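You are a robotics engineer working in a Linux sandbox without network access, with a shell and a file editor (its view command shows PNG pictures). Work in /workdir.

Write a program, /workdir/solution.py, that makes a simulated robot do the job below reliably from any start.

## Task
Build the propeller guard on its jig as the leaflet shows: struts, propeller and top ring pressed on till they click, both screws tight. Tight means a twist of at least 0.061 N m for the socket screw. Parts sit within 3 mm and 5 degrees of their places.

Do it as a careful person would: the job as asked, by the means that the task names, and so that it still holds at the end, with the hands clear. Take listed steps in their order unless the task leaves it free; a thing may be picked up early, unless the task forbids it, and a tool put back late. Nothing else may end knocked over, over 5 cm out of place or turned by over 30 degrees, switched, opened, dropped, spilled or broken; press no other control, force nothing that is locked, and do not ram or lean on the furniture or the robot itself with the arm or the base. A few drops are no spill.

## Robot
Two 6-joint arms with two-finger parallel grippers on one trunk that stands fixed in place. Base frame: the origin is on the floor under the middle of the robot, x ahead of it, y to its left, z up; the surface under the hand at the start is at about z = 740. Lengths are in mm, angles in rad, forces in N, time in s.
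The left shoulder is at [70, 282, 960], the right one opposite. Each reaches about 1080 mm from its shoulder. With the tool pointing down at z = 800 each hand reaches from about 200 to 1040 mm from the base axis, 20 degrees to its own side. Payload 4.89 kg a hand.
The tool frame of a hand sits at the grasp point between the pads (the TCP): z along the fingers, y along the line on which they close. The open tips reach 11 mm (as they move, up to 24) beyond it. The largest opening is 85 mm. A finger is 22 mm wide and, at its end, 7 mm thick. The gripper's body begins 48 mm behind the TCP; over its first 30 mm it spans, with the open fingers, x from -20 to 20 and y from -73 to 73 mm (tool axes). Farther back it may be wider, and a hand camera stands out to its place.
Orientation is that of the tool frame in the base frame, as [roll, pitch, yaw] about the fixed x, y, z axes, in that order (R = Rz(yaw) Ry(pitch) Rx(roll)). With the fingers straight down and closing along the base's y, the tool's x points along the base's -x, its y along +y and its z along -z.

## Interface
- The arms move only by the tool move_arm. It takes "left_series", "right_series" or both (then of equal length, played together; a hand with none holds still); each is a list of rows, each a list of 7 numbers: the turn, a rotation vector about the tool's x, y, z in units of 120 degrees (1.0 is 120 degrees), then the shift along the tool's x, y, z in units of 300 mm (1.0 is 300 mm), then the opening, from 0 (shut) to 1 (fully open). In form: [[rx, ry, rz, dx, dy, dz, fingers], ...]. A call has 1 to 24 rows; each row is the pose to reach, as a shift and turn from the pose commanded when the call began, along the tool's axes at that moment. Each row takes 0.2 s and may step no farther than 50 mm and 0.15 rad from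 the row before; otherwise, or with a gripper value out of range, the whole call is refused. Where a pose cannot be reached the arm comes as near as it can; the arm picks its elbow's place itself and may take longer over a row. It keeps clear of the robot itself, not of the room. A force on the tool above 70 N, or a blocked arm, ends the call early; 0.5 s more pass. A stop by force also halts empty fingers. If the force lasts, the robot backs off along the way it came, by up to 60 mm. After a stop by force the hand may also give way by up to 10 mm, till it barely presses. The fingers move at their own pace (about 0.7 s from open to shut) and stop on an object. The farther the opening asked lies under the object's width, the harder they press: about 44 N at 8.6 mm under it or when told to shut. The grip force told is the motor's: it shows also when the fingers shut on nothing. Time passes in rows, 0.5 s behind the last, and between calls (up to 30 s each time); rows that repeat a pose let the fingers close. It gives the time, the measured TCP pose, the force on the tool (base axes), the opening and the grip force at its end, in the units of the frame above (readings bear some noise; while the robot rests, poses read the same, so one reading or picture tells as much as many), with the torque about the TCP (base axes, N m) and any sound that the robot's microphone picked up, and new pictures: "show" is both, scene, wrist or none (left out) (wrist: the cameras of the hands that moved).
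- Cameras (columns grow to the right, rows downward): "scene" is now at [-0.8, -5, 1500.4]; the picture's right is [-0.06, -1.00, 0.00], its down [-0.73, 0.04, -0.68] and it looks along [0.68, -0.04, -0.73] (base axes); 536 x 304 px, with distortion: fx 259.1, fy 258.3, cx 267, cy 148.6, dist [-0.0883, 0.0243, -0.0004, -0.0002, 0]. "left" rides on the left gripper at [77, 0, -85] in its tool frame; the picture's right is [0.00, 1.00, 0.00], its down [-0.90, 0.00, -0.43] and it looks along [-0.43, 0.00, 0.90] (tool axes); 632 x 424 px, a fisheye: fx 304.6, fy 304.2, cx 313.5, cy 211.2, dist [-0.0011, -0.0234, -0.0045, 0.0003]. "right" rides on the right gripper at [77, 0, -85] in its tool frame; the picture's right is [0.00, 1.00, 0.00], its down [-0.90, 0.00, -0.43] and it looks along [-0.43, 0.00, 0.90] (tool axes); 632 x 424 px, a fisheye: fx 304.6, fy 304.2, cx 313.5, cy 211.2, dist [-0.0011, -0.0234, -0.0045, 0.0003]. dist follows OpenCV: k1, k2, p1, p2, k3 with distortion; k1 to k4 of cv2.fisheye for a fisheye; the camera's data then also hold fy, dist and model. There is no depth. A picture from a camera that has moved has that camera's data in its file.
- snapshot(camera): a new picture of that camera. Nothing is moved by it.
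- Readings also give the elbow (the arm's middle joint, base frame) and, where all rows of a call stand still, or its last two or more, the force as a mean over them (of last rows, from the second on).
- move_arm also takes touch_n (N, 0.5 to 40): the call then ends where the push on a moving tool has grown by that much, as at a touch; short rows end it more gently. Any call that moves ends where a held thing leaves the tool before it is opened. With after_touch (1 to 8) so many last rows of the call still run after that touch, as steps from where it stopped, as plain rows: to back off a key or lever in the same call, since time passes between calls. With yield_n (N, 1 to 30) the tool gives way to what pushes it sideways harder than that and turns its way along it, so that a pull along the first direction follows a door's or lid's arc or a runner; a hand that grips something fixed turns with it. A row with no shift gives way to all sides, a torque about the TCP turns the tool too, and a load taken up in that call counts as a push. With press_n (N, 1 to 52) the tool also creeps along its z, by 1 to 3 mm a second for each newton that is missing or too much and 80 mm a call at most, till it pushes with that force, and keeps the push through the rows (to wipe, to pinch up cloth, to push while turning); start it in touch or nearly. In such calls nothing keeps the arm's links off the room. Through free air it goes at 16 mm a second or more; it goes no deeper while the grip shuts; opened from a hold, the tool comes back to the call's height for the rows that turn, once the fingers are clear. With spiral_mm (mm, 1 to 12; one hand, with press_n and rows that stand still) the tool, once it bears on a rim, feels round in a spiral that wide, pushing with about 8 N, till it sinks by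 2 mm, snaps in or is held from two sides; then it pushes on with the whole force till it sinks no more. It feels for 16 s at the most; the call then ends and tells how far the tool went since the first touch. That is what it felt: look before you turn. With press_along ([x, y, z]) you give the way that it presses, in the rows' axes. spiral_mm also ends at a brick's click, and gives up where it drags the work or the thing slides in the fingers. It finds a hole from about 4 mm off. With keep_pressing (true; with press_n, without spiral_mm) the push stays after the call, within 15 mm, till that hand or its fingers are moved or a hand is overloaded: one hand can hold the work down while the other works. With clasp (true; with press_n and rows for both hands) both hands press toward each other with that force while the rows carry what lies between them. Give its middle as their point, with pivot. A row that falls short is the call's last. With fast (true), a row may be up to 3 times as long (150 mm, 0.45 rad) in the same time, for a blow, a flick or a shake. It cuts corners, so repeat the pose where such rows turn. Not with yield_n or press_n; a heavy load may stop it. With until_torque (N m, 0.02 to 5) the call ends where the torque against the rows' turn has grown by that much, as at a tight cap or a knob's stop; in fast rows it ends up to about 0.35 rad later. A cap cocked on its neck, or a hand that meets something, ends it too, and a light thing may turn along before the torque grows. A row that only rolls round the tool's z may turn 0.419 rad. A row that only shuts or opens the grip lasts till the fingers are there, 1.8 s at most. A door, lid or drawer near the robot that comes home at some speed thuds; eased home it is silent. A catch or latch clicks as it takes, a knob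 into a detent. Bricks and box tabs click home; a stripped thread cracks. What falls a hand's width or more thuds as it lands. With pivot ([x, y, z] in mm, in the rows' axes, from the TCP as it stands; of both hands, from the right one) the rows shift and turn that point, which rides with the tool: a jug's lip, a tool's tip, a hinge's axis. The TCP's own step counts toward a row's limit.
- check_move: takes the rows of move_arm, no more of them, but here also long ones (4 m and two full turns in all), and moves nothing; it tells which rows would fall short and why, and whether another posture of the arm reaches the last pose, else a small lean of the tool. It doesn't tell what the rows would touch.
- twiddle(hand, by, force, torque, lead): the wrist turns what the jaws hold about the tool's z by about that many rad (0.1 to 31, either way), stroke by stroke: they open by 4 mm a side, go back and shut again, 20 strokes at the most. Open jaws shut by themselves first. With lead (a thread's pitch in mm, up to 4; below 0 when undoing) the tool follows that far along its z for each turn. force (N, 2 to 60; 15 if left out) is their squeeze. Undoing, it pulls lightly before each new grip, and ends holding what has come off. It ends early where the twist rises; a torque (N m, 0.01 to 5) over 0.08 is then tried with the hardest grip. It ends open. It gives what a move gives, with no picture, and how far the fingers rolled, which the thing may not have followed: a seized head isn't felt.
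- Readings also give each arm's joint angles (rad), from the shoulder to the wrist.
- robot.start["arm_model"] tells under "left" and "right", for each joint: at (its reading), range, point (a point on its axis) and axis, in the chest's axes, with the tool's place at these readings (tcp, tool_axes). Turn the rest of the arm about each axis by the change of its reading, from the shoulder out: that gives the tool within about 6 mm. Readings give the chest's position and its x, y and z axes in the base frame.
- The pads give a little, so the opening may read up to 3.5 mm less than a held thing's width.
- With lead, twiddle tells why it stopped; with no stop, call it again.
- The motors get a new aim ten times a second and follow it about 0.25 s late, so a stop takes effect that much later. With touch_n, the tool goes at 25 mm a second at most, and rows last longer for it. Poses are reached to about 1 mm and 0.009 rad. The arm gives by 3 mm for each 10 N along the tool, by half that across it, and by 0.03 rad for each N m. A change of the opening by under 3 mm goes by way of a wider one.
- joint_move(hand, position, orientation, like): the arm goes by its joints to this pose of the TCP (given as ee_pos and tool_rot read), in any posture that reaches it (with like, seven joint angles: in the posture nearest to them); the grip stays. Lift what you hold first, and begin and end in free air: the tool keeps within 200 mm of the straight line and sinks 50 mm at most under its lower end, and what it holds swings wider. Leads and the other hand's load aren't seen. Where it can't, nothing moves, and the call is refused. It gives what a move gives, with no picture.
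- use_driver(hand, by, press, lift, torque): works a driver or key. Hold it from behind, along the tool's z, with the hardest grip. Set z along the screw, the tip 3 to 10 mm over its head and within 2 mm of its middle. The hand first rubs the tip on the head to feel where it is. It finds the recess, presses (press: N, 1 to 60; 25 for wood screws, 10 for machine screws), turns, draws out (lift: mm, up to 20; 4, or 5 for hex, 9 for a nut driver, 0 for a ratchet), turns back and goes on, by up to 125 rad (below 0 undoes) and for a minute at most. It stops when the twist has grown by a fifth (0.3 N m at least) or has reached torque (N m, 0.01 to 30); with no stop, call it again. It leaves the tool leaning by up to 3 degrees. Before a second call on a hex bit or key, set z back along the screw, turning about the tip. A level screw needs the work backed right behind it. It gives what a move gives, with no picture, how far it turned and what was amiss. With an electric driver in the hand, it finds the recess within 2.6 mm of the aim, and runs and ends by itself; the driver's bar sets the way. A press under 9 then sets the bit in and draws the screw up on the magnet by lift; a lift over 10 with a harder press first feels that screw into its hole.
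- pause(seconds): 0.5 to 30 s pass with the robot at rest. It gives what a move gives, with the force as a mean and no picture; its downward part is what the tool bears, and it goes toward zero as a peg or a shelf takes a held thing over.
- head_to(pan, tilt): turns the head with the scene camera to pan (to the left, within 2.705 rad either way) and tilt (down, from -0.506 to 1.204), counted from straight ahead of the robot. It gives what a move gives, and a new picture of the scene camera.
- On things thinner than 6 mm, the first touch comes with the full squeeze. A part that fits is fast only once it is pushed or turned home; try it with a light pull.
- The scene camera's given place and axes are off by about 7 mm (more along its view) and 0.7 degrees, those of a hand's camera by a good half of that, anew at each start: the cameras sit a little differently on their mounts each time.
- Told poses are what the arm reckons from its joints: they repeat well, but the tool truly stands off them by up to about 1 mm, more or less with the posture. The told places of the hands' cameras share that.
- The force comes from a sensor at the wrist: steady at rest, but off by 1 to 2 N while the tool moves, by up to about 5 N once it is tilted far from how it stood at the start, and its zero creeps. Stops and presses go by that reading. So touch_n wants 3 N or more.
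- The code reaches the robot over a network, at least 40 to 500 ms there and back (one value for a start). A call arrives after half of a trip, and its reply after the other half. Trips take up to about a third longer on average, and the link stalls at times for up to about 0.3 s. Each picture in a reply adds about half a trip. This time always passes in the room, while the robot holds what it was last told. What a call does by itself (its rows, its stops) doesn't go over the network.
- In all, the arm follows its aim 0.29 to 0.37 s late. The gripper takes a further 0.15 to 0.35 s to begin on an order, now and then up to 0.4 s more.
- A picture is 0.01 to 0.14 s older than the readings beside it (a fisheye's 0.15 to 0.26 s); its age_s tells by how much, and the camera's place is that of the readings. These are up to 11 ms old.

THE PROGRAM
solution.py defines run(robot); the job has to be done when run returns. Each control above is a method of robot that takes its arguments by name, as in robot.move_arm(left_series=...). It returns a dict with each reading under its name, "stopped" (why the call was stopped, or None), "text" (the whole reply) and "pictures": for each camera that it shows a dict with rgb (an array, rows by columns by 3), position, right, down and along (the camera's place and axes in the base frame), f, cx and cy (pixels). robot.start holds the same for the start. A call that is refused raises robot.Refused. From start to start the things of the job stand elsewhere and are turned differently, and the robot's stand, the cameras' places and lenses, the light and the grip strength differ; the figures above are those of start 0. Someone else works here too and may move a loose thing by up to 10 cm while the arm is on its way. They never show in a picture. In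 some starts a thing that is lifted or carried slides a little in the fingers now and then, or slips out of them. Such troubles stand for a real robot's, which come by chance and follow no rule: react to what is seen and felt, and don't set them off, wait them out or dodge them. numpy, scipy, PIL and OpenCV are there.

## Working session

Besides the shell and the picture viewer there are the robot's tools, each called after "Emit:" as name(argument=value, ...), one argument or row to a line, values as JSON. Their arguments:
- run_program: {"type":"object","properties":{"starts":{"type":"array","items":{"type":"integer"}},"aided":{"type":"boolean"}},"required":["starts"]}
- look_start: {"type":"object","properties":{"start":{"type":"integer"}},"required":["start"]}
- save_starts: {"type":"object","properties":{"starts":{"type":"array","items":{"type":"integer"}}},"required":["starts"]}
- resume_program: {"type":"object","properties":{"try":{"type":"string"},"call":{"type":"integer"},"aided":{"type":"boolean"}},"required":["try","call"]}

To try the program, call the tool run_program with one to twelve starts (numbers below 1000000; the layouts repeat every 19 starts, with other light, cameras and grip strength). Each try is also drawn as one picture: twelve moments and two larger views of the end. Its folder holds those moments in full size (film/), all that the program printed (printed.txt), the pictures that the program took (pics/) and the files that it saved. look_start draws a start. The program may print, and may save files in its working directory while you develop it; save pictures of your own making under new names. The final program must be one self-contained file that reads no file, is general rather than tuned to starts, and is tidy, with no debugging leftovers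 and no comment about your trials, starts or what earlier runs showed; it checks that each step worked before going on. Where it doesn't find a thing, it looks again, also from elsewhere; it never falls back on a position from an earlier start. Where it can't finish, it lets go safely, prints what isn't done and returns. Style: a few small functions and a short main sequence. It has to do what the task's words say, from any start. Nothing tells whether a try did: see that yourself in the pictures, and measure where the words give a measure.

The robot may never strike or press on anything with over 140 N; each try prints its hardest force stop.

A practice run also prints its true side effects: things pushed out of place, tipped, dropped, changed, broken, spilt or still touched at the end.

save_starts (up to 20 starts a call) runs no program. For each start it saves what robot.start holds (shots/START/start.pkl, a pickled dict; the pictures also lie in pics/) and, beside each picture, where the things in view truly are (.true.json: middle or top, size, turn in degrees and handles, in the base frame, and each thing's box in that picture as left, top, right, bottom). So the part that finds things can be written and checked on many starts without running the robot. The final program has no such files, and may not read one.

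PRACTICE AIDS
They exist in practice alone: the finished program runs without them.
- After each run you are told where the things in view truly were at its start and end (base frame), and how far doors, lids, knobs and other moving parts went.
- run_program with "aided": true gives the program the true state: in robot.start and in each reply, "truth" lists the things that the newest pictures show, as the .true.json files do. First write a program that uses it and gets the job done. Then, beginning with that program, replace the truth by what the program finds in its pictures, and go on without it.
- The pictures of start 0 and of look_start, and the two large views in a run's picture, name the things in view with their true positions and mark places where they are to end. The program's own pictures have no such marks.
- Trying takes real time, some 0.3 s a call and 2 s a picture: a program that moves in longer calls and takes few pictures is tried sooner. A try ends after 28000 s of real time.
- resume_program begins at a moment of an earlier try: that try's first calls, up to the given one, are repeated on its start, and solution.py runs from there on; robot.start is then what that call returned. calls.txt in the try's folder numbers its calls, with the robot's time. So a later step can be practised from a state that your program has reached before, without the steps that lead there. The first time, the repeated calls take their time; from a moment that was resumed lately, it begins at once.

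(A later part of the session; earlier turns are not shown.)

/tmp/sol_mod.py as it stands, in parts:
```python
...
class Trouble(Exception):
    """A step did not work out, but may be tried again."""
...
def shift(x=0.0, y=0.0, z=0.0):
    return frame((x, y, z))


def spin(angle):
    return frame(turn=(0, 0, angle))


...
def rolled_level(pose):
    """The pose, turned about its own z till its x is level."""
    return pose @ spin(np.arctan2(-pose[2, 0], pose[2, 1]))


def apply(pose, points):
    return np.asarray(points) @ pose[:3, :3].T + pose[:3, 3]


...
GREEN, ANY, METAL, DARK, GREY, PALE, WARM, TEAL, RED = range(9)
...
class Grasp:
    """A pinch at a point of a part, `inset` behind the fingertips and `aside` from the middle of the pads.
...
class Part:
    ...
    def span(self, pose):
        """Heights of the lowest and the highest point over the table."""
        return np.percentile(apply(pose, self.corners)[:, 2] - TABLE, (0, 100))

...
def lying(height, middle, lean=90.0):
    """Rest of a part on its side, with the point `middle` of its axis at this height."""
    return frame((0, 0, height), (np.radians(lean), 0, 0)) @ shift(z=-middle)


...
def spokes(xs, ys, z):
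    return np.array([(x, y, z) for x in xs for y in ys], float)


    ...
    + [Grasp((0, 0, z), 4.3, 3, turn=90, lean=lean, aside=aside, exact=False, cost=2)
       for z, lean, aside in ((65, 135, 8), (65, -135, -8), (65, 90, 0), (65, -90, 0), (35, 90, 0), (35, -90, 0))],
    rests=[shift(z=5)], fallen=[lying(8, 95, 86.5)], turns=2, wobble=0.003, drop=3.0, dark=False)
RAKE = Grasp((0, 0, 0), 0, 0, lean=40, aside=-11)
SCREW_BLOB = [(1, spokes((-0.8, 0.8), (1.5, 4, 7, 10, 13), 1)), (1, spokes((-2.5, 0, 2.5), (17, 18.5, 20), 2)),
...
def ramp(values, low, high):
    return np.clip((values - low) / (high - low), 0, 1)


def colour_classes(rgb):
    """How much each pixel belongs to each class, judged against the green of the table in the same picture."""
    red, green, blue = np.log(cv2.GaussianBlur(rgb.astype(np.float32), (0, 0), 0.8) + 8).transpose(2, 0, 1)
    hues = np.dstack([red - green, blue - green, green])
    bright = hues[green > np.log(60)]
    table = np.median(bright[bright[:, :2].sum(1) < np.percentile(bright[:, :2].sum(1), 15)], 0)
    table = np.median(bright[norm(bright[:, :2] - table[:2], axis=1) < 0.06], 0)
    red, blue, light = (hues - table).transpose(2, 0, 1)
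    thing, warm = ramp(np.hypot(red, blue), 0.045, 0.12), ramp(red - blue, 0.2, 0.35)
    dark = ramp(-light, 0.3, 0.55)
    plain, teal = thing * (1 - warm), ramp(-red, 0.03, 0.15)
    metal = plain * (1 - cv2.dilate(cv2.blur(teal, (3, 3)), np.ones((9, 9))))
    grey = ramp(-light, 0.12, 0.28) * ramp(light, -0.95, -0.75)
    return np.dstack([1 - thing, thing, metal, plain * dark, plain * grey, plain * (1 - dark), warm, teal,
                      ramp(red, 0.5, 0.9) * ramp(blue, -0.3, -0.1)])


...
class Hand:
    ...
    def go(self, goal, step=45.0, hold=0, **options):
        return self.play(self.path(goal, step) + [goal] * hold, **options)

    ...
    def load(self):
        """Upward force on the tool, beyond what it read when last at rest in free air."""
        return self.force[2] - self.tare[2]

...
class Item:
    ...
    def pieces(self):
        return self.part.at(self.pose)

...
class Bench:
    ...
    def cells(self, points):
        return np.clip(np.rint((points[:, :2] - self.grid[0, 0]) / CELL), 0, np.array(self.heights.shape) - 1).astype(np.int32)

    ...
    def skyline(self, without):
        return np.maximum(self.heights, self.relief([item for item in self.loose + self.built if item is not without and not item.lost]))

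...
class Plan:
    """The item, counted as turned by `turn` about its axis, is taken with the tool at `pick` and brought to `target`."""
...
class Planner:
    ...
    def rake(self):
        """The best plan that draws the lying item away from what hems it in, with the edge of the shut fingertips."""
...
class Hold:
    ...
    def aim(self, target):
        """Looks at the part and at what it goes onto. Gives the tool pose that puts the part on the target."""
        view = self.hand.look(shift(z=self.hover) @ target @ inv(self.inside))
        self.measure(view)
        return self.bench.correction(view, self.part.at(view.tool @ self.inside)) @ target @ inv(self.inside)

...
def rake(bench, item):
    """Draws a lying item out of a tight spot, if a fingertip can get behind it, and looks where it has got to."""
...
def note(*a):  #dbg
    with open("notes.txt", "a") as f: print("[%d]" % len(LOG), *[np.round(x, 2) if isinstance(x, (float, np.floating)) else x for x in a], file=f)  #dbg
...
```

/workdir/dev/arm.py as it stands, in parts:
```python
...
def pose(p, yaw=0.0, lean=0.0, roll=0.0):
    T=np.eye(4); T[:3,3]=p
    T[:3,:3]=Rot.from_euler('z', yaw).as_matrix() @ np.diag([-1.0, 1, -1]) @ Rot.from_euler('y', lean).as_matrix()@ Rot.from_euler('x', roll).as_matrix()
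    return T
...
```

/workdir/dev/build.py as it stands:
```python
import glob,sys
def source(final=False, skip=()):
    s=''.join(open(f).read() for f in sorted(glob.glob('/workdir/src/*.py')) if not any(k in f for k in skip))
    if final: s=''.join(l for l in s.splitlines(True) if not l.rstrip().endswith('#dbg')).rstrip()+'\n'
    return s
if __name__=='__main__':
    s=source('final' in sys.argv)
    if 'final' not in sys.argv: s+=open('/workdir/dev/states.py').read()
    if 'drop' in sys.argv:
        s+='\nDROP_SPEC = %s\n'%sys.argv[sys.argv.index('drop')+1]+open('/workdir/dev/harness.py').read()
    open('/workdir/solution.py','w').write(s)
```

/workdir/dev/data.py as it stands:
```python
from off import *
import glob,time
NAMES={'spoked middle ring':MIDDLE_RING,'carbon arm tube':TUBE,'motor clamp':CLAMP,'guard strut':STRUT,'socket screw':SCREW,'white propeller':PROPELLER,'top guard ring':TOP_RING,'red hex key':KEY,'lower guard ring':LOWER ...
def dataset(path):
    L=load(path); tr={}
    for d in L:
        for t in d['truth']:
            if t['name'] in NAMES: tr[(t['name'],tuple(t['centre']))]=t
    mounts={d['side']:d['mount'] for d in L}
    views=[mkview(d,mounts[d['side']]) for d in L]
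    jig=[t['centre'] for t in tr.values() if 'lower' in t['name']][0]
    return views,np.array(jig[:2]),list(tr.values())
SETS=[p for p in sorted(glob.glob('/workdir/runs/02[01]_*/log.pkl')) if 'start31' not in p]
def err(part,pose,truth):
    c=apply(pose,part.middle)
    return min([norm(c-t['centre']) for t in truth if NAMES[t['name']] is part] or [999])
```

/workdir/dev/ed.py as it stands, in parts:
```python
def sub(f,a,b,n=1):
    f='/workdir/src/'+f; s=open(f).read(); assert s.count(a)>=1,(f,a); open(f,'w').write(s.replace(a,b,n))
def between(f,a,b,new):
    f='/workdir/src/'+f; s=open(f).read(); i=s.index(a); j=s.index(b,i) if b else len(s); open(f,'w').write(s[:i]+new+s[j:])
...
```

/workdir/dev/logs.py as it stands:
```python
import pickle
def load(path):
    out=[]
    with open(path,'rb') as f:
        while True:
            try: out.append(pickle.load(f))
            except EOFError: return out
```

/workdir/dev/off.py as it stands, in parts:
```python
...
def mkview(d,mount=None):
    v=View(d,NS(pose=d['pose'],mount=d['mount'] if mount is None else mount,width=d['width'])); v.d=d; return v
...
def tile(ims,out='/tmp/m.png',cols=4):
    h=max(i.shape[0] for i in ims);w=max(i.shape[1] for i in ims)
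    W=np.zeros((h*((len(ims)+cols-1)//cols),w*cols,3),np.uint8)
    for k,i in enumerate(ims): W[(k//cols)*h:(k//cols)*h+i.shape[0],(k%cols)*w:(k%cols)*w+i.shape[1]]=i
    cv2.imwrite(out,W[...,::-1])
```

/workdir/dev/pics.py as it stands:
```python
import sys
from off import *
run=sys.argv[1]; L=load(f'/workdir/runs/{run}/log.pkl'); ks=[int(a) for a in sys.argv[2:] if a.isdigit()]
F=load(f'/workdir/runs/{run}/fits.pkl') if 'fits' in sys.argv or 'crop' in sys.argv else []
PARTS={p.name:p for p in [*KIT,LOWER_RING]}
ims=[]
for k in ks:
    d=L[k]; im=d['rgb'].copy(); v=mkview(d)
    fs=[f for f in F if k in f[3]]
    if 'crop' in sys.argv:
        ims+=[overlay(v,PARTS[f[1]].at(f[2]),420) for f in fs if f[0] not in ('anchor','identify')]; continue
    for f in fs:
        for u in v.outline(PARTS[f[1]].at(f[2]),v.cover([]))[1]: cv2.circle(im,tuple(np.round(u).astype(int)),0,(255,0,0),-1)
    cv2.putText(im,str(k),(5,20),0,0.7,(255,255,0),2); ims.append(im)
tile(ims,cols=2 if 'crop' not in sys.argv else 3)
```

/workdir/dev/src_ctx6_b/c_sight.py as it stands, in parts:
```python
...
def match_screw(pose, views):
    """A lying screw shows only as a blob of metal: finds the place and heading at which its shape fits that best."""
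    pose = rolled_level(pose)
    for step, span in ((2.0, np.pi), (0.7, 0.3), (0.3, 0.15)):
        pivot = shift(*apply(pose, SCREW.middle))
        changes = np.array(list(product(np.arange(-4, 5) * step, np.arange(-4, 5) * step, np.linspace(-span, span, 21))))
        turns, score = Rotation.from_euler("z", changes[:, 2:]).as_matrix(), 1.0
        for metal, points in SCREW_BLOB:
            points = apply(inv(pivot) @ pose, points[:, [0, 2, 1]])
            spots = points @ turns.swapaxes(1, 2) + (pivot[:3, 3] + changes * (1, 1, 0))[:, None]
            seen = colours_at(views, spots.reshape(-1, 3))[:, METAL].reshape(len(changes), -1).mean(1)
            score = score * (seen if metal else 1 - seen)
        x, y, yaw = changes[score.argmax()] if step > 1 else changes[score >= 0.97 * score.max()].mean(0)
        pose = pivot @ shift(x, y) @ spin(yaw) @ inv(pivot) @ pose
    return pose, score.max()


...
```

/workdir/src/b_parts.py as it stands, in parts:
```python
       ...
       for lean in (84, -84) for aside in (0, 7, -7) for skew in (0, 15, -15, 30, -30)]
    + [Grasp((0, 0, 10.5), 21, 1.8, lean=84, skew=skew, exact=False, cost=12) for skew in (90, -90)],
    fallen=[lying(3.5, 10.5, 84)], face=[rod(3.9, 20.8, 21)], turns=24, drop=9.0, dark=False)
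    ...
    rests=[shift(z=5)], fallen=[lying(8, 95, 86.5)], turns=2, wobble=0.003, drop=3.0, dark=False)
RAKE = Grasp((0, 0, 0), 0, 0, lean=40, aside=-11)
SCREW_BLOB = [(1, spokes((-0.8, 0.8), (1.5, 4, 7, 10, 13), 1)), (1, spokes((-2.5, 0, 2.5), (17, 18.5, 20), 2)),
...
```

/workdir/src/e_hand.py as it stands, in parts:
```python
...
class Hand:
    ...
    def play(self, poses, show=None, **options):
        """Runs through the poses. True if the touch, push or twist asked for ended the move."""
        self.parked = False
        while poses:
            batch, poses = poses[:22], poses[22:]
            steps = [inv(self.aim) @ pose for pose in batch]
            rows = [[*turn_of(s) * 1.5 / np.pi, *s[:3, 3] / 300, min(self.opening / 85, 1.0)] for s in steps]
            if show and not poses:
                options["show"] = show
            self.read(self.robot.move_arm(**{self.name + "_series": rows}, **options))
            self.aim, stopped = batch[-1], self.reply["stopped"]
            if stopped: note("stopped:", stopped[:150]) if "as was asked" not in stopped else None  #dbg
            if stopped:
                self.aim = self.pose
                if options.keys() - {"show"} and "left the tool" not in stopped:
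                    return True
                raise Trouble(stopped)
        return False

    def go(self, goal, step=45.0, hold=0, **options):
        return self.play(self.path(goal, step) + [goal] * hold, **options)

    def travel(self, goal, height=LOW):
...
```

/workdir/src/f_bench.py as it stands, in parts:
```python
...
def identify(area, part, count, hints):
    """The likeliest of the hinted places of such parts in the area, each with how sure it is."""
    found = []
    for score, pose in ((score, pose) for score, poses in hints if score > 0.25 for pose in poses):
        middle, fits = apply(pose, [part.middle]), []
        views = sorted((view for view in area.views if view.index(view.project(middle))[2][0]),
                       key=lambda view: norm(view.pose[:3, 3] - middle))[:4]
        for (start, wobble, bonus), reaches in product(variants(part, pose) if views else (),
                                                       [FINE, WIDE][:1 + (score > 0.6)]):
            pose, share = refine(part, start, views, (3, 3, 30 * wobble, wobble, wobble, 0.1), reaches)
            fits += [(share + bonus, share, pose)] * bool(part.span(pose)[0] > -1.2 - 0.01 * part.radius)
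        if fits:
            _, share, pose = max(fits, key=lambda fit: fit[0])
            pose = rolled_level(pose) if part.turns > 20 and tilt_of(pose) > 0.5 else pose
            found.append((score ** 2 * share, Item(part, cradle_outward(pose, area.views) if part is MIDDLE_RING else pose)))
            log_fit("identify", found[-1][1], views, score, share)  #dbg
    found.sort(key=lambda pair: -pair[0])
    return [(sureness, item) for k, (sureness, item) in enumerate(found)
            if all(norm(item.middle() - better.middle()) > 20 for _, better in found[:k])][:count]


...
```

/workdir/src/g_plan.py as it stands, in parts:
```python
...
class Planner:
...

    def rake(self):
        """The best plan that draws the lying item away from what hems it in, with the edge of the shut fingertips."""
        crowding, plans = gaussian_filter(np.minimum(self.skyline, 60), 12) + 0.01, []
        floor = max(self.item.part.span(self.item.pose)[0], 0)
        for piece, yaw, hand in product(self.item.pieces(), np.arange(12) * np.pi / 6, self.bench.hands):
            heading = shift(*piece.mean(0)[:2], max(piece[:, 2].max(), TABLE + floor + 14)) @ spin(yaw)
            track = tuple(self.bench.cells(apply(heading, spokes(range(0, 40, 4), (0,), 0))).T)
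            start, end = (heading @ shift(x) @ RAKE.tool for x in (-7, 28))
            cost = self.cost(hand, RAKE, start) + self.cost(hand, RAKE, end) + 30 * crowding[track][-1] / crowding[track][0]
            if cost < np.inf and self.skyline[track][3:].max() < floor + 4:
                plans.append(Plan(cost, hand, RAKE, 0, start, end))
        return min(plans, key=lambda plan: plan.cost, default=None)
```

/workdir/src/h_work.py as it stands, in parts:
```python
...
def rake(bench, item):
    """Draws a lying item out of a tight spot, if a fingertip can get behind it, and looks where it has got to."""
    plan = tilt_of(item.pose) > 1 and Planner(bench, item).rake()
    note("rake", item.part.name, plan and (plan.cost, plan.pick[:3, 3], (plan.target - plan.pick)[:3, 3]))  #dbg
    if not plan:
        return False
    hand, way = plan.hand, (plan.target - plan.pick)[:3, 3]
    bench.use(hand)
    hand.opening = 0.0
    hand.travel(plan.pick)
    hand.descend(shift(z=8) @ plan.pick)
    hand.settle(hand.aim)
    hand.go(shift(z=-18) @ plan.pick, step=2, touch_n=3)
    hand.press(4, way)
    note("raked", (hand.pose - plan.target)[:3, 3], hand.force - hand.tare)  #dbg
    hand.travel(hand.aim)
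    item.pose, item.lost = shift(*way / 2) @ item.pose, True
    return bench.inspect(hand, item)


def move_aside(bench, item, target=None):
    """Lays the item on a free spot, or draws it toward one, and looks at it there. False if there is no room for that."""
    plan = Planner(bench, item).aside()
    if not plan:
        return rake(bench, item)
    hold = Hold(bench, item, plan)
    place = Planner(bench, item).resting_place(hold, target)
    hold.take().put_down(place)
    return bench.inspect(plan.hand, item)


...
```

```bash
cd /workdir/dev; cat > /tmp/x.py <<'E'
from off import *
L=load('/workdir/runs/036_start46/log.pkl')
for k,d in enumerate(L):
    t=d['truth']
    if t is None: continue
    s=[(x['name'][:9],x['centre'],x['size'],x['yaw'],x['tilt']) for x in t if 'screw' in x['name'] and 'stand' not in x['name'] and x['centre'][1]<-100]
    r=[x['centre'] for x in t if 'top' in x['name']]
    print(k,d['side'],round(d['time']),d['pose'][:3,3].round(1),s,r)
E
python - < /tmp/x.py | cut -c1-200
```

```text
0 right 717 [ 693.5 -317.5  910.2] [('socket sc', [695.0, -319.0, 750.0], [8.0, 8.0, 21.0], -108.0, 0)] [[723.0, -313.0, 747.0]]
1 right 722 [ 693.9 -319.6  908.4] [('socket sc', [695.0, -319.0, 750.0], [8.0, 8.0, 21.0], -108.0, 0)] [[723.0, -313.0, 747.0]]
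2 right 732 [ 698.4 -320.9  797. ] [('socket sc', [695.0, -319.0, 750.0], [8.0, 8.0, 21.0], -108.0, 0)] [[723.0, -313.0, 747.0]]
3 right 752 [ 730.9 -199.1  913.4] [('socket sc', [718.0, -247.0, 743.0], [8.0, 8.0, 21.0], -63.0, 83)] [[723.0, -313.0, 747.0]]
4 right 757 [ 730.6 -199.9  913.5] [('socket sc', [718.0, -247.0, 743.0], [8.0, 8.0, 21.0], -63.0, 83)] [[723.0, -313.0, 747.0]]
5 right 762 [ 730.3 -199.8  935.3] [('socket sc', [718.0, -247.0, 743.0], [8.0, 8.0, 21.0], -63.0, 83)] [[723.0, -313.0, 747.0]]
6 right 772 [ 730.5 -199.9  935.2] [('socket sc', [718.0, -247.0, 743.0], [8.0, 8.0, 21.0], -63.0, 83)] [[723.0, -313.0, 747.0]]
7 right 783 [761.9   0.7 904.5] [('socket sc', [718.0, -247.0, 743.0], [8.0, 8.0, 21.0], -63.0, 83)] [[723.0, -313.0, 747.0]]
8 right 787 [762.6   0.3 905.1] [('socket sc', [718.0, -247.0, 743.0], [8.0, 8.0, 21.0], -63.0, 83)] [[723.0, -313.0, 747.0]]
9 right 793 [ 717.2 -246.8  909. ] [('socket sc', [718.0, -247.0, 743.0], [8.0, 8.0, 21.0], -63.0, 83)] [[723.0, -313.0, 747.0]]
10 right 798 [ 717.2 -246.8  908.8] [('socket sc', [718.0, -247.0, 743.0], [8.0, 8.0, 21.0], -63.0, 83)] [[723.0, -313.0, 747.0]]
11 right 818 [ 732.8 -242.1  786.8] [('socket sc', [718.0, -247.0, 743.0], [8.0, 8.0, 21.0], -63.0, 83)] [[723.0, -313.0, 747.0]]
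12 left 842 [769.3 209.3 908.7] [('socket sc', [717.0, -245.0, 743.0], [8.0, 8.0, 21.0], -64.0, 83)] [[723.0, -313.0, 747.0]]
13 left 847 [769.3 209.6 908.9] [('socket sc', [717.0, -245.0, 743.0], [8.0, 8.0, 21.0], -64.0, 83)] [[723.0, -313.0, 747.0]]
14 left 857 [774.9 210.7 797.1] [('socket sc', [717.0, -245.0, 743.0], [8.0, 8.0, 21.0], -64.0, 83)] [[723.0, -313.0, 747.0]]
15 left 874 [796.5   0.4 884. ] [('socket sc', [717.0, -245.0, 743.0], [8.0, 8.0, 21.0], -64.0, 83)] [[723.0, -313.0, 747.0]]
16 left 889 [792.    0.2 904.8] [('socket sc', [717.0, -245.0, 743.0], [8.0, 8.0, 21.0], -64.0, 83)] [[723.0, -313.0, 747.0]]
17 left 894 [791.9   0.3 904.9] [('socket sc', [717.0, -245.0, 743.0], [8.0, 8.0, 21.0], -64.0, 83)] [[723.0, -313.0, 747.0]]
18 right 906 [ 715.8 -247.3  819.1] [('socket sc', [717.0, -245.0, 743.0], [8.0, 8.0, 21.0], -64.0, 83)] [[723.0, -313.0, 747.0]]
19 right 911 [ 718.7 -247.2  908.3] [('socket sc', [717.0, -245.0, 743.0], [8.0, 8.0, 21.0], -64.0, 83)] [[723.0, -313.0, 747.0]]
20 right 927 [ 718.3 -244.8  785.1] [('socket sc', [717.0, -245.0, 743.0], [8.0, 8.0, 21.0], -64.0, 83)] [[723.0, -313.0, 747.0]]
21 right 939 [ 715.4 -243.2  910.4] [('socket sc', [715.0, -242.0, 743.0], [8.0, 8.0, 21.0], -63.0, 83)] [[723.0, -313.0, 747.0]]
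22 right 944 [ 717.9 -244.2  908.9] [('socket sc', [715.0, -242.0, 743.0], [8.0, 8.0, 21.0], -63.0, 83)] [[723.0, -313.0, 747.0]]
23 right 979 [ 705.7 -257.9  913.5] [('socket sc', [716.0, -243.0, 743.0], [8.0, 8.0, 21.0], -64.0, 82)] [[723.0, -313.0, 747.0]]
24 right 983 [ 706.  -257.1  913.3] [('socket sc', [716.0, -243.0, 743.0], [8.0, 8.0, 21.0], -64.0, 82)] [[723.0, -313.0, 747.0]]
25 right 989 [ 706.7 -257.2  935.9] [('socket sc', [716.0, -243.0, 743.0], [8.0, 8.0, 21.0], -64.0, 82)] [[723.0, -313.0, 747.0]]
26 right 999 [ 706.1 -257.1  935.5] [('socket sc', [716.0, -243.0, 743.0], [8.0, 8.0, 21.0], -64.0, 82)] [[723.0, -313.0, 747.0]]
27 right 1020 [ 716.2 -243.   784.7] [('socket sc', [716.0, -243.0, 743.0], [8.0, 8.0, 21.0], -64.0, 82)] [[723.0, -313.0, 747.0]]
28 right 1039 [ 715.2 -242.9  908.5] [('socket sc', [716.0, -243.0, 743.0], [8.0, 8.0, 21.0], -64.0, 82)] [[723.0, -313.0, 747.0]]
29 right 1043 [ 715.1 -243.2  908.5] [('socket sc', [716.0, -243.0, 743.0], [8.0, 8.0, 21.0], -64.0, 82)] [[723.0, -313.0, 747.0]]
30 right 1057 [ 715.4 -243.8  784.8] [('socket sc', [716.0, -243.0, 743.0], [8.0, 8.0, 21.0], -64.0, 82)] [[723.0, -313.0, 747.0]]
31 right 1072 [ 715.3 -243.   908.8] [('socket sc', [716.0, -243.0, 743.0], [8.0, 8.0, 21.0], -64.0, 82)] [[723.0, -313.0, 747.0]]
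32 right 1077 [ 715.3 -243.   908.8] [('socket sc', [716.0, -243.0, 743.0], [8.0, 8.0, 21.0], -64.0, 82)] [[723.0, -313.0, 747.0]]
33 right 1092 [ 716.7 -243.4  785.2] [('socket sc', [716.0, -243.0, 743.0], [8.0, 8.0, 21.0], -64.0, 82)] [[723.0, -313.0, 747.0]]
34 right 1105 [ 715.2 -240.9  910.2] [('socket sc', [714.0, -239.0, 743.0], [8.0, 8.0, 21.0], -78.0, 82)] [[723.0, -313.0, 747.0]]
35 right 1109 [ 717.2 -242.5  909.1] [('socket sc', [714.0, -239.0, 743.0], [8.0, 8.0, 21.0], -78.0, 82)] [[723.0, -313.0, 747.0]]
36 right 1144 [ 705.4 -255.   913.6] [('socket sc', [713.0, -238.0, 743.0], [8.0, 8.0, 21.0], 155.0, 82)] [[723.0, -313.0, 747.0]]
37 right 1148 [ 705.5 -255.2  913.8] [('socket sc', [713.0, -238.0, 743.0], [8.0, 8.0, 21.0], 155.0, 82)] [[723.0, -313.0, 747.0]]
38 right 1154 [ 705.7 -254.9  935.9] [('socket sc', [713.0, -238.0, 743.0], [8.0, 8.0, 21.0], 155.0, 82)] [[723.0, -313.0, 747.0]]
39 right 1164 [ 705.5 -255.1  935.7] [('socket sc', [713.0, -238.0, 743.0], [8.0, 8.0, 21.0], 155.0, 82)] [[723.0, -313.0, 747.0]]
40 right 1206 [ 704.  -254.4  913.6] [('socket sc', [717.0, -240.0, 743.0], [8.0, 8.0, 21.0], -75.0, 83)] [[723.0, -313.0, 747.0]]
41 right 1211 [ 702.9 -253.6  913.5] [('socket sc', [717.0, -240.0, 743.0], [8.0, 8.0, 21.0], -75.0, 83)] [[723.0, -313.0, 747.0]]
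42 right 1217 [ 703.7 -252.9  935.3] [('socket sc', [717.0, -240.0, 743.0], [8.0, 8.0, 21.0], -75.0, 83)] [[723.0, -313.0, 747.0]]
43 right 1227 [ 704.  -252.9  935.2] [('socket sc', [717.0, -240.0, 743.0], [8.0, 8.0, 21.0], -75.0, 83)] [[723.0, -313.0, 747.0]]
```

```bash
cd /workdir/dev; cp -r ../src src_ctx7_a; cat > /tmp/x.py <<'E'
from ed import *
sub(C,'''    pose = rolled_level(pose)
    for step, span in''','''    for step, span in''')
sub(C,"apply(inv(pivot) @ pose, points[:, [0, 2, 1]])","apply(inv(pivot) @ rolled_level(pose), points[:, [0, 2, 1]])")
sub(E,'''                raise Trouble(stopped)
        return False''','''                raise Trouble(stopped)
            if "press_n" not in options and norm((self.pose - self.aim)[:3, 3]) > 20:
                note("OFF", self.pose[:3, 3], self.aim[:3, 3], self.reply["text"][:300])  #dbg
                self.aim = self.pose
                raise Trouble("the arm falls short")
        return False''')
sub(B,'''    + [Grasp((0, 0, 10.5), 21, 1.8, lean=84, skew=skew, exact=False, cost=12) for skew in (90, -90)],''',
'''    + [Grasp((0, 0, 5), 5, 1.5, lean=84 * side, aside=-7 * side, exact=False, cost=12) for side in (1, -1)]
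    + [Grasp((0, 0, 10.5), 21, 1.8, lean=84, aside=aside, skew=skew, exact=False, cost=12)
       for skew in (90, -90) for aside in (0, 8, -8)],''')
sub(B,"RAKE = Grasp((0, 0, 0), 0, 0, lean=40, aside=-11)","RAKES = [Grasp((0, 0, 0), 0, 0, aside=aside, cost=(aside + 8) / 3) for aside in (-8, 0, 6)]")
between(G,"    def rake(self):",None,'''    def rake(self):
        """The best plan that rolls the lying item away from what hems it in, under the shut fingertips."""
        crowding, plans = gaussian_filter(np.minimum(self.skyline, 60), 12) + 0.01, []
        floor, yaw = max(self.item.part.span(self.item.pose)[0], 0), np.arctan2(*self.item.pose[1::-1, 2])
        for piece, side, hand, grasp in product(self.item.pieces(), (1, -1), self.bench.hands, RAKES):
            heading = shift(*piece.mean(0)[:2], piece[:, 2].max()) @ spin(yaw + side * np.pi / 2)
            track = tuple(self.bench.cells(apply(heading, spokes(range(0, 24, 4), (0,), 0))).T)
            start, end = (heading @ shift(x) @ grasp.tool for x in (0, 2 * (10 - grasp.aside)))
            cost = self.cost(hand, grasp, start) + self.cost(hand, grasp, end) + 30 * crowding[track][-1] / crowding[track][0]
            if cost < np.inf and self.skyline[track][2:].max() < floor + 2:
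                plans.append(Plan(cost + grasp.cost, hand, grasp, 0, start, end))
        return min(plans, key=lambda plan: plan.cost, default=None)
''') if False else None
E
cat ed.py; python - < /tmp/x.py
```

```text
def sub(f,a,b,n=1):
    f='/workdir/src/'+f; s=open(f).read(); assert s.count(a)>=1,(f,a); open(f,'w').write(s.replace(a,b,n))
def between(f,a,b,new):
    f='/workdir/src/'+f; s=open(f).read(); i=s.index(a); j=s.index(b,i) if b else len(s); open(f,'w').write(s[:i]+new+s[j:])
A,B,C,E,F,G,H,Z='a_geometry.py b_parts.py c_sight.py e_hand.py f_bench.py g_plan.py h_work.py z_main.py'.split()
```

```bash
cd /workdir/dev; cat > /tmp/x.py <<'E'
from ed import *
between(G,"    def rake(self):",None,'''    def rake(self):
        """The best plan that rolls the lying item away from what hems it in, under the shut fingertips."""
        crowding, plans = gaussian_filter(np.minimum(self.skyline, 60), 12) + 0.01, []
        floor, yaw = max(self.item.part.span(self.item.pose)[0], 0), np.arctan2(*self.item.pose[1::-1, 2])
        for piece, side, hand, grasp in product(self.item.pieces(), (1, -1), self.bench.hands, RAKES):
            heading = shift(*piece.mean(0)[:2], piece[:, 2].max()) @ spin(yaw + side * np.pi / 2)
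            track = tuple(self.bench.cells(apply(heading, spokes(range(0, 24, 4), (0,), 0))).T)
            start, end = (heading @ shift(x) @ grasp.tool for x in (0, 2 * (10 - grasp.aside)))
            cost = self.cost(hand, grasp, start) + self.cost(hand, grasp, end) + 30 * crowding[track][-1] / crowding[track][0]
            if cost < np.inf and self.skyline[track][2:].max() < floor + 2:
                plans.append(Plan(cost + grasp.cost, hand, grasp, 0, start, end))
        return min(plans, key=lambda plan: plan.cost, default=None)
''')
sub(H,'"""Draws a lying item out of a tight spot, if a fingertip can get behind it, and looks where it has got to."""','"""Rolls a lying item out of a tight spot, if the fingertips can get at it, and looks where it has got to."""')
sub(H,"hand.go(shift(z=-18) @ plan.pick, step=2, touch_n=3)","hand.go(shift(z=-4) @ plan.pick, step=2, touch_n=3)")
sub(H,"or draws it toward one","or rolls it toward one")
E
python - < /tmp/x.py; python build.py drop '{"state":"033_start46/state_10.pkl","tasks":[11,12],"steps":{10:[0.05], 11:[-0.3]},"cap":260}'
```

```text
(no output)
```

Emit:
resume_program(
  try="033_start46",
  call=290,
  aided=true,
)

```text
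start 46: the program ran to its end; ended at 1107 s after 158 calls; force stops 0; side effects: none; picture: runs/037_start46/film.png
truly, at the start (base frame, mm): spoked middle ring middle [784.0, 368.0, 751.0], turned 104.0 degrees; carbon arm tube middle [662.0, -170.0, 750.0], turned -176.0 degrees; motor clamp middle [549.0, -265.0, 761.0], turned -8.0 degrees; guard strut middle [593.0, 408.0, 802.0], turned -90.0 degrees; guard strut middle [593.0, 363.0, 802.0], turned -90.0 degrees; guard strut middle [593.0, 318.0, 802.0], turned -90.0 degrees; guard strut middle [593.0, 273.0, 802.0], turned -90.0 degrees; guard strut middle [593.0, 228.0, 802.0], turned -90.0 degrees; guard strut middle [593.0, 183.0, 802.0], turned -90.0 degrees; socket screw middle [770.0, 209.0, 750.0], turned 164.0 degrees; socket screw middle [771.0, -157.0, 750.0], turned -108.0 degrees; white propeller middle [804.0, -334.0, 749.0], turned -41.0 degrees; top guard ring middle [723.0, -313.0, 747.0], turned -90.0 degrees; red hex key middle [885.0, -172.0, 797.0], turned -90.0 degrees; lower guard ring middle [763.0, 0.0, 754.0], turned -90.0 degrees
truly, at the end (base frame, mm): spoked middle ring middle [763.0, 1.0, 802.0], turned -90.0 degrees; carbon arm tube middle [764.0, -65.0, 805.0], turned -90.0 degrees; motor clamp middle [763.0, 1.0, 827.0], turned 90.0 degrees; guard strut middle [713.0, 88.0, 807.0], turned -115.0 degrees; guard strut middle [814.0, 88.0, 807.0], turned -118.0 degrees; guard strut middle [662.0, 0.0, 807.0], turned -128.0 degrees; guard strut middle [864.0, 1.0, 807.0], turned -113.0 degrees; guard strut middle [713.0, -87.0, 807.0], turned -109.0 degrees; guard strut middle [814.0, -87.0, 807.0], turned -117.0 degrees; socket screw middle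 [734.0, 1.0, 815.0], turned -19.0 degrees; socket screw middle [792.0, 1.0, 815.0], turned 116.0 degrees; white propeller middle [804.0, -334.0, 749.0], turned -41.0 degrees; top guard ring middle [723.0, -313.0, 747.0], turned -90.0 degrees; lower guard ring middle [763.0, 1.0, 754.0], turned -90.0 degrees; red hex key middle [885.0, -172.0, 797.0], turned -90.0 degrees; leaflet middle [1073.0, 22.0, 873.0], turned -85.0 degrees
Trying again: dropped on purpose
Trying again: dropped on purpose
```

```bash
cd /workdir; cut -c1-200 runs/037_start46/notes.txt
```

```text
[0] STATE 10 290
[2]    spot screw [ 694.05 -319.44  750.45] 0.02 0.82 2
[2] plan screw right 2.53 (0, 0, 18.5) 0 0.02 0.0
[3] take screw [ 693.7 -319.2  750.4] 0.96 [-0.35  0.24 -0.02]
[3] grip screw 8.2 [0.7 0.5 0.1] [-0.11 -0.2   0.37]
[3] DROP 10 screw 0.05 [ -27.44 -201.29  169.  ]
[3] TROUBLE dropped on purpose
[7]    spot screw [ 726.64 -244.84  743.65] 84.0 0.92 4
[9] shows motor clamp [763.1   0.5 827. ] 0.85 [ 0.44  0.13 -0.27] [ 2.15 -7.22  4.15]
[11]    spot screw [ 726.49 -245.29  743.65] 84.0 0.6 2
[11] plan screw right 4.9 (0, 0, 18.5) -42 42.0 aside
[12] take screw [ 726.9 -244.5  743.7] 1.0 [0.58 0.7  0.  ]
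[12] grip screw 8.2 [2.5 1.3 1.1] [-0.03 -0.09 -0.  ]
[14]    spot screw [ 613.05 -180.83  750.44] 0.01 0.68 2
[14] plan screw right 2.53 (0, 0, 18.5) 0 0.01 0.0
[15] take screw [ 613.  -180.8  750.4] 0.88 [-0.07  0.08 -0.02]
[15] grip screw 8.2 [ 0.8  0.3 -0.2] [-0.22  0.24 -0.05]
[16] anchor middle ring [762.9   0.8 798.6] 0.92 [0.04 0.38 0.14] [ 0.1  -0.62  4.01]
[16] touch screw True 4.1 [1.5 0.3 0.7] 
[18] shows screw [791.6   0.4 815.4] 0.61 [-0.22  0.03 -0.11] [0.06 0.12 0.03]
[18] STATE 11 369
[20]    spot screw [769.93 209.2  750.49] 0.02 0.66 2
[20] plan screw left 5.01 (0, 0, 18.5) 0 0.02 0.0
[21] take screw [769.7 209.7 750.5] 0.96 [-0.27  0.49 -0.01]
[21] grip screw 7.5 [-0.2  0.4  0.5] [-0.42 -0.14 -0.16]
[21] DROP 11 screw -0.3 [  1.86 210.01 157.4 ]
[21] TROUBLE dropped on purpose
[25]    spot screw [776.63 230.3  743.64] 84.0 0.86 4
[27] shows screw [791.6   0.5 815.4] 0.41 [-0.23  0.19 -0.07] [-0.14 -0.24  0.01]
[29]    spot screw [776.16 230.53 743.65] 84.0 0.66 2
[29] plan screw left 2.23 (0, 0, 18.5) -42 42.0 aside
[30] take screw [776.2 230.1 743.7] 1.0 [ 0.12 -0.53  0.  ]
[30] grip screw 8.2 [-2.8 -0.3 -0.8] [-0.16 -0.3   0.07]
[32]    spot screw [692.13 220.   750.48] 0.02 0.79 2
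[32] plan screw left 5.01 (0, 0, 18.5) 0 0.02 0.0
[33] take screw [692.4 220.6 750.5] 0.96 [0.23 0.57 0.02]
[33] grip screw 8.2 [ 0.  -0.3  0.1] [-0.03 -0.05 -0.28]
[34] anchor middle ring [763.6   1.4 798.7] 0.86 [0.78 0.97 0.17] [ 0.27 -0.27  3.5 ]
[34] touch screw True 4.93 [0.2 0.1 0.8] 
[36] shows screw [734.2   0.9 815.4] 0.57 [ 0.32  0.47 -0.08] [ 0.05 -0.29 -0.  ]
```

```bash
cd /workdir/dev; python build.py drop '{"state":"033_start46/state_key.pkl","tasks":["k",15],"steps":{"key":[0.1, 0.7]},"cap":260}'; ls ../runs/033_start46
```

```text
bench.pkl
calls.txt
film
film.png
fits.pkl
log.pkl
notes.txt
pics
printed.txt
solution.py
state_1.pkl
state_10.pkl
state_11.pkl
state_12.pkl
state_13.pkl
state_2.pkl
state_3.pkl
state_4.pkl
state_5.pkl
state_6.pkl
state_7.pkl
state_8.pkl
state_9.pkl
state_key.pkl
```

Emit:
resume_program(
  try="033_start46",
  call=356,
  aided=true,
)

```text
start 46: the program ran to its end; ended at 1135 s after 105 calls; force stops 0; side effects: none; picture: runs/038_start46/film.png
truly, at the start (base frame, mm): spoked middle ring middle [784.0, 368.0, 751.0], turned 104.0 degrees; carbon arm tube middle [662.0, -170.0, 750.0], turned -176.0 degrees; motor clamp middle [549.0, -265.0, 761.0], turned -8.0 degrees; guard strut middle [593.0, 408.0, 802.0], turned -90.0 degrees; guard strut middle [593.0, 363.0, 802.0], turned -90.0 degrees; guard strut middle [593.0, 318.0, 802.0], turned -90.0 degrees; guard strut middle [593.0, 273.0, 802.0], turned -90.0 degrees; guard strut middle [593.0, 228.0, 802.0], turned -90.0 degrees; guard strut middle [593.0, 183.0, 802.0], turned -90.0 degrees; socket screw middle [770.0, 209.0, 750.0], turned 164.0 degrees; socket screw middle [771.0, -157.0, 750.0], turned -108.0 degrees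; white propeller middle [804.0, -334.0, 749.0], turned -41.0 degrees; top guard ring middle [723.0, -313.0, 747.0], turned -90.0 degrees; red hex key middle [885.0, -172.0, 797.0], turned -90.0 degrees; lower guard ring middle [763.0, 0.0, 754.0], turned -90.0 degrees
truly, at the end (base frame, mm): spoked middle ring middle [763.0, 1.0, 802.0], turned -90.0 degrees; carbon arm tube middle [763.0, -65.0, 805.0], turned -90.0 degrees; motor clamp middle [763.0, 1.0, 827.0], turned 90.0 degrees; guard strut middle [713.0, 88.0, 807.0], turned -115.0 degrees; guard strut middle [814.0, 88.0, 807.0], turned -118.0 degrees; guard strut middle [662.0, 1.0, 807.0], turned -128.0 degrees; guard strut middle [864.0, 1.0, 807.0], turned -113.0 degrees; guard strut middle [713.0, -87.0, 807.0], turned -110.0 degrees; guard strut middle [814.0, -87.0, 807.0], turned -117.0 degrees; socket screw middle [734.0, 1.0, 815.0], turned 150.0 degrees; socket screw middle [792.0, 1.0, 815.0], turned -73.0 degrees; white propeller middle [804.0, -334.0, 749.0], turned -41.0 degrees; top guard ring middle [723.0, -313.0, 747.0], turned -90.0 degrees; lower guard ring middle [763.0, 1.0, 754.0], turned -90.0 degrees; red hex key middle [815.0, -38.0, 799.0], turned 92.0 degrees; leaflet middle [1073.0, 22.0, 873.0], turned -85.0 degrees
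Trying again: dropped on purpose
FAILED k Hopeless('no hex key can be found and taken')
```

```bash
cd /workdir; cut -c1-200 runs/038_start46/notes.txt
```

```text
[2]    spot hex key [ 883.03 -171.57  796.49] 0.04 0.68 2
[2] plan hex key right 0.51 (0, 0, 95) 0.0 0.04 0.0
[3] take hex key [ 883.8 -172.4  796.4] 0.56 [ 0.72 -0.76 -0.04]
[3] grip hex key 15.6 [0.4 0.3 0.4] [-0.09 -0.31  0.31]
[5] held hex key [ 874.2 -176.2  956.8] 0.98 0.98 0.97 [ 0.11 -0.1  -0.17] [  2.04 -20.69   0.2 ]
[5] DROP key hex key 0.1 [  76.06 -101.29  242.2 ]
[5] TROUBLE dropped on purpose
[9]    spot hex key [865.07 -62.4  757.61] 86.5 0.01 4
[9]    spot hex key [830.41  -7.29 872.28] 114.08 0.01 4
[9] inspect failed hex key [ 839.5  -100.79  947.38]
[29]    spot hex key [857.03 -66.26 765.7 ] 86.36 0.03 4
[29]    spot hex key [857.86 -39.98 752.09] 86.86 0.02 4
[29]    spot hex key [846.34 -83.38 767.47] 86.55 0.01 4
[29] inspect failed hex key [762.84   0.39 800.  ]
[49]    spot hex key [858.08 -40.44 754.46] 86.47 0.03 4
[49]    spot hex key [858.01 -63.32 761.4 ] 86.49 0.03 4
[49]    spot hex key [850.35 -82.33 765.66] 86.37 0.01 4
[49] inspect failed hex key [762.84   0.39 800.  ]
[49] FAILED k no hex key can be found and taken
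```

```bash
cd /workdir/dev; python pics.py 038_start46 5 6 7 8 26 27; cat > /tmp/x.py <<'E'
from off import *
L=load('/workdir/runs/038_start46/log.pkl')
print([x for x in L[7]['truth'] if 'key' in x['name']])
E
python - < /tmp/x.py
```

```text
[{'name': 'red hex key', 'centre': [815.0, -38.0, 799.0], 'size': [60.0, 16.0, 103.0], 'yaw': 92.0, 'tilt': 180, 'foot_top_z': [748.0, 851.0]}]
```

View /tmp/m.png

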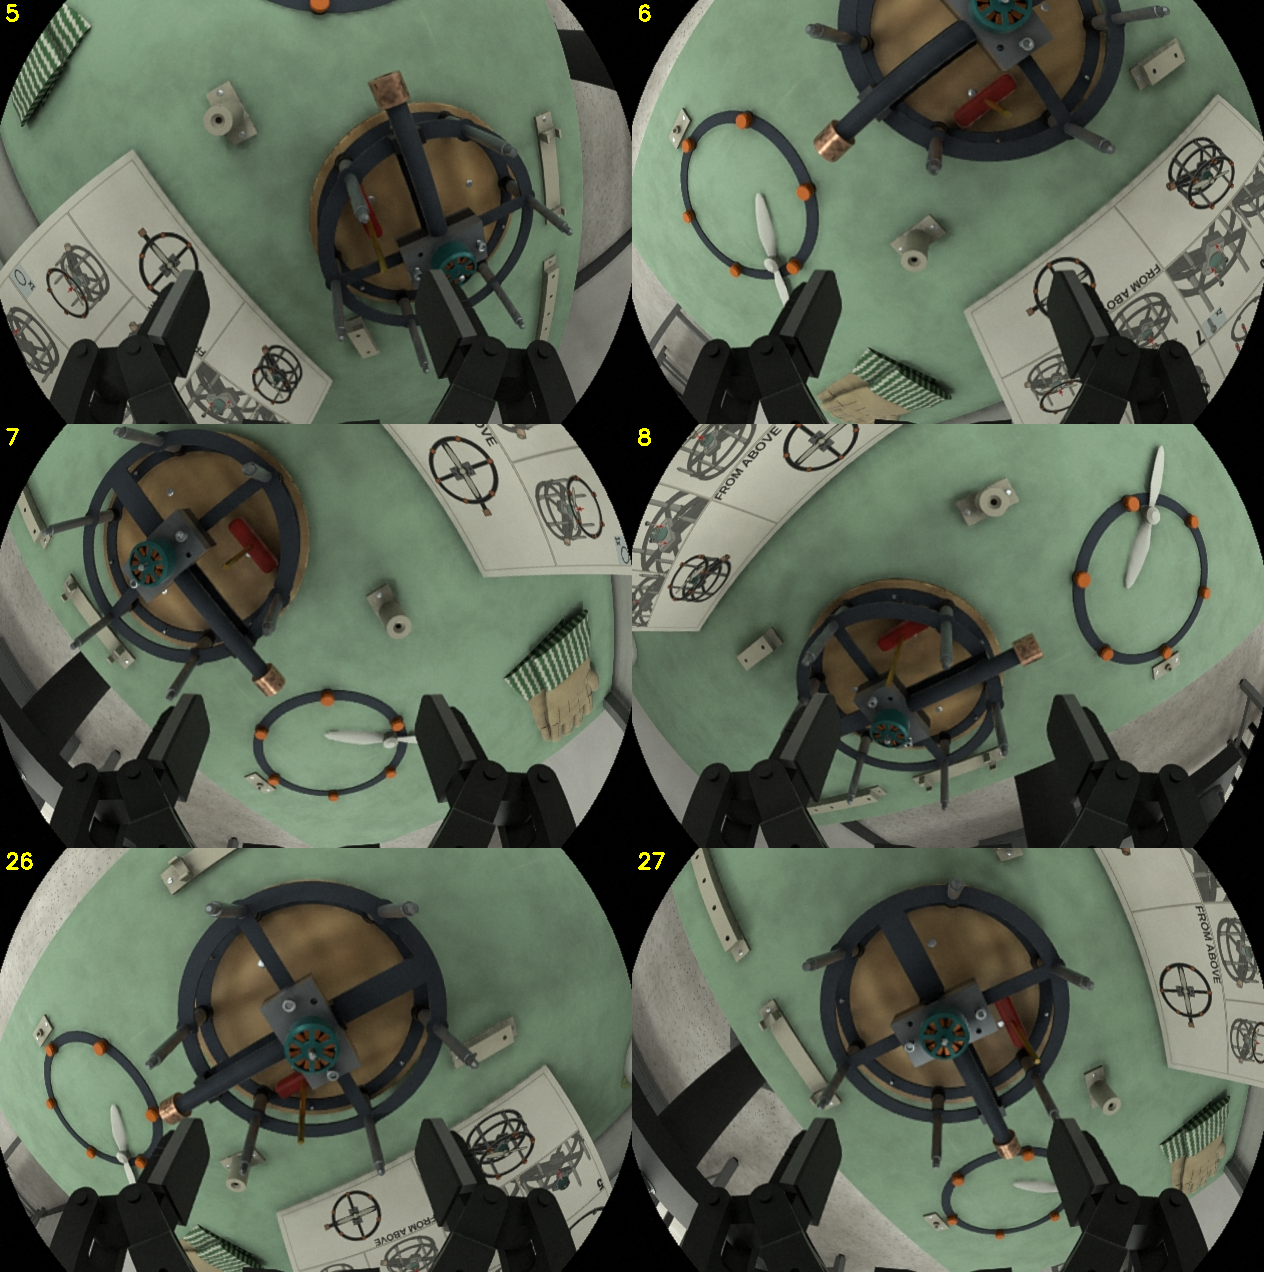

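```bash
cd /workdir/dev; cat t8.py; cat > /tmp/x.py <<'E'
from ed import *
sub(B,'''(35, 90, 0), (35, -90, 0))],
    rests=[shift(z=5)], fallen=[lying(8, 95, 86.5)],''','''(35, 90, 0), (35, -90, 0))]
    + [Grasp((0, 0, 20), 4.3, 12, turn=turn, lean=180, exact=False, cost=9) for turn in (0, 45, 90, 135)],
    rests=[shift(z=5)], fallen=[lying(8, 95, 86.5), lying(8, 95, 180)],''')
E
python - < /tmp/x.py; time python t8.py 038_start46 9 29
```

```text
"""replays Bench.spot from bench.pkl: python t8.py run [max] [index...]"""
from data import *
import sol_mod as S, os, sys
os.chdir('/tmp')
P={p.name:p for p in [*KIT,LOWER_RING]}
def restore(d):
    b=Bench.__new__(Bench); b.hands=[]
    for n in ('left','right'):
        h=Hand.__new__(Hand); h.name=n; h.side=1 if n=='left' else -1; h.shoulder=np.array([60.,420*h.side,960]); h.parked=True; b.hands.append(h)
    b.jig=d['jig']; b.heights=d['heights'].astype(np.float32); b.table=d['table']
    b.grid=d['grid0']+2.0*np.indices(b.heights.shape).transpose(1,2,0)
    b.loose=[Item(P[n],p,l) for n,p,l,_ in d['loose']]; b.built=[Item(P[n],p,l) for n,p,l,_ in d['built']]
    return b,[i for i,r in zip(b.loose,d['loose']) if r[3]][0]
if __name__=='__main__':
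    S.note=lambda *a: a[0]!='cradle' and print(*[np.round(x,2) if isinstance(x,(float,np.floating)) else x for x in a]); S.log_bench=lambda *a:None; S.log_fit=lambda *a:None
    run=sys.argv[1]; L=load(f'/workdir/runs/{run}/log.pkl'); want=[int(a) for a in sys.argv[2:]]; ims=[]
    for d in load(f'/workdir/runs/{run}/bench.pkl'):
        if want and d['views'][-1]+1 not in want: continue
        b,item=restore(d); vs=[mkview(L[k]) for k in d['views']]; t=time.time()
        print('==',d['views'][-1]+1,item.part.name,item.middle().round(),d['reach']); f=b.spot(item,vs,d['reach'])
        if f:
            T=min((t for v in vs for t in v.d['truth'] if NAMES.get(t['name']) is item.part),key=lambda t:norm(f.middle()-t['centre']),default=None)
            print('   true',T and (T['centre'],T['tilt']),'t %.1f'%(time.time()-t)); ims+=[overlay(v,f.pieces(),250) for v in vs[:4:2]]
            item.pose,item.lost=f.pose,False; b.carve(vs); p=Planner(b,item).aside(); print('   aside',p and (round(p.cost,1),p.grasp.point,p.grasp.lean))
    if ims: tile(ims[:24],cols=6)
== 9 hex key [ 839. -101.  947.] 130
   spot hex key [834.02 -17.64 901.  ] 164.15 0.01 4
== 29 hex key [763.   0. 800.] 130
   spot hex key [857.57 -64.82 775.13] 86.54 0.03 4
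   spot hex key [ 788.86 -100.64  767.49] 86.37 0.02 4
   spot hex key [852.42 -57.15 799.52] 0.2 0.01 4
real	0m7.769s
user	0m7.538s
sys	0m0.278s
```

```bash
cd /workdir/dev; cat > /tmp/x.py <<'E'
from ed import *
sub(C,'''    return np.dstack([1 - thing, thing, metal, plain * dark, plain * grey, plain * (1 - dark), warm, teal,
                      ramp(red, 0.5, 0.9) * ramp(blue, -0.3, -0.1)])''','''    red = ramp(red, 0.5, 0.9) * ramp(blue, -0.3, -0.1)
    return np.dstack([1 - thing, thing, metal, plain * dark, plain * grey, plain * (1 - dark), warm * (1 - red), teal, red])''')
E
python - < /tmp/x.py; python t8.py 038_start46 9 29; cat > /tmp/x.py <<'E'
from data import *
L=load('/workdir/runs/038_start46/log.pkl'); ims=[]
for k in (6,7):
    v=mkview(L[k]); ims+=[L[k]['rgb'], np.uint8(255*v.colours[...,[RED,WARM,TEAL]])]
tile(ims,cols=2)
E
python - < /tmp/x.py
```

```text
== 9 hex key [ 839. -101.  947.] 130
   spot hex key [814.83 -41.67 791.61] 179.51 0.3 4
   spot hex key [818.26 -70.53 791.61] 179.5 0.19 4
   spot hex key [804.9 -20.1 796.5] 0.01 0.04 4
== 29 hex key [763.   0. 800.] 130
   spot hex key [803.46 -38.56 800.15] 165.67 0.37 4
   true ([815.0, -38.0, 799.0], 180) t 5.2
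   aside (np.float64(11.8), (0, 0, 20), 180)
```

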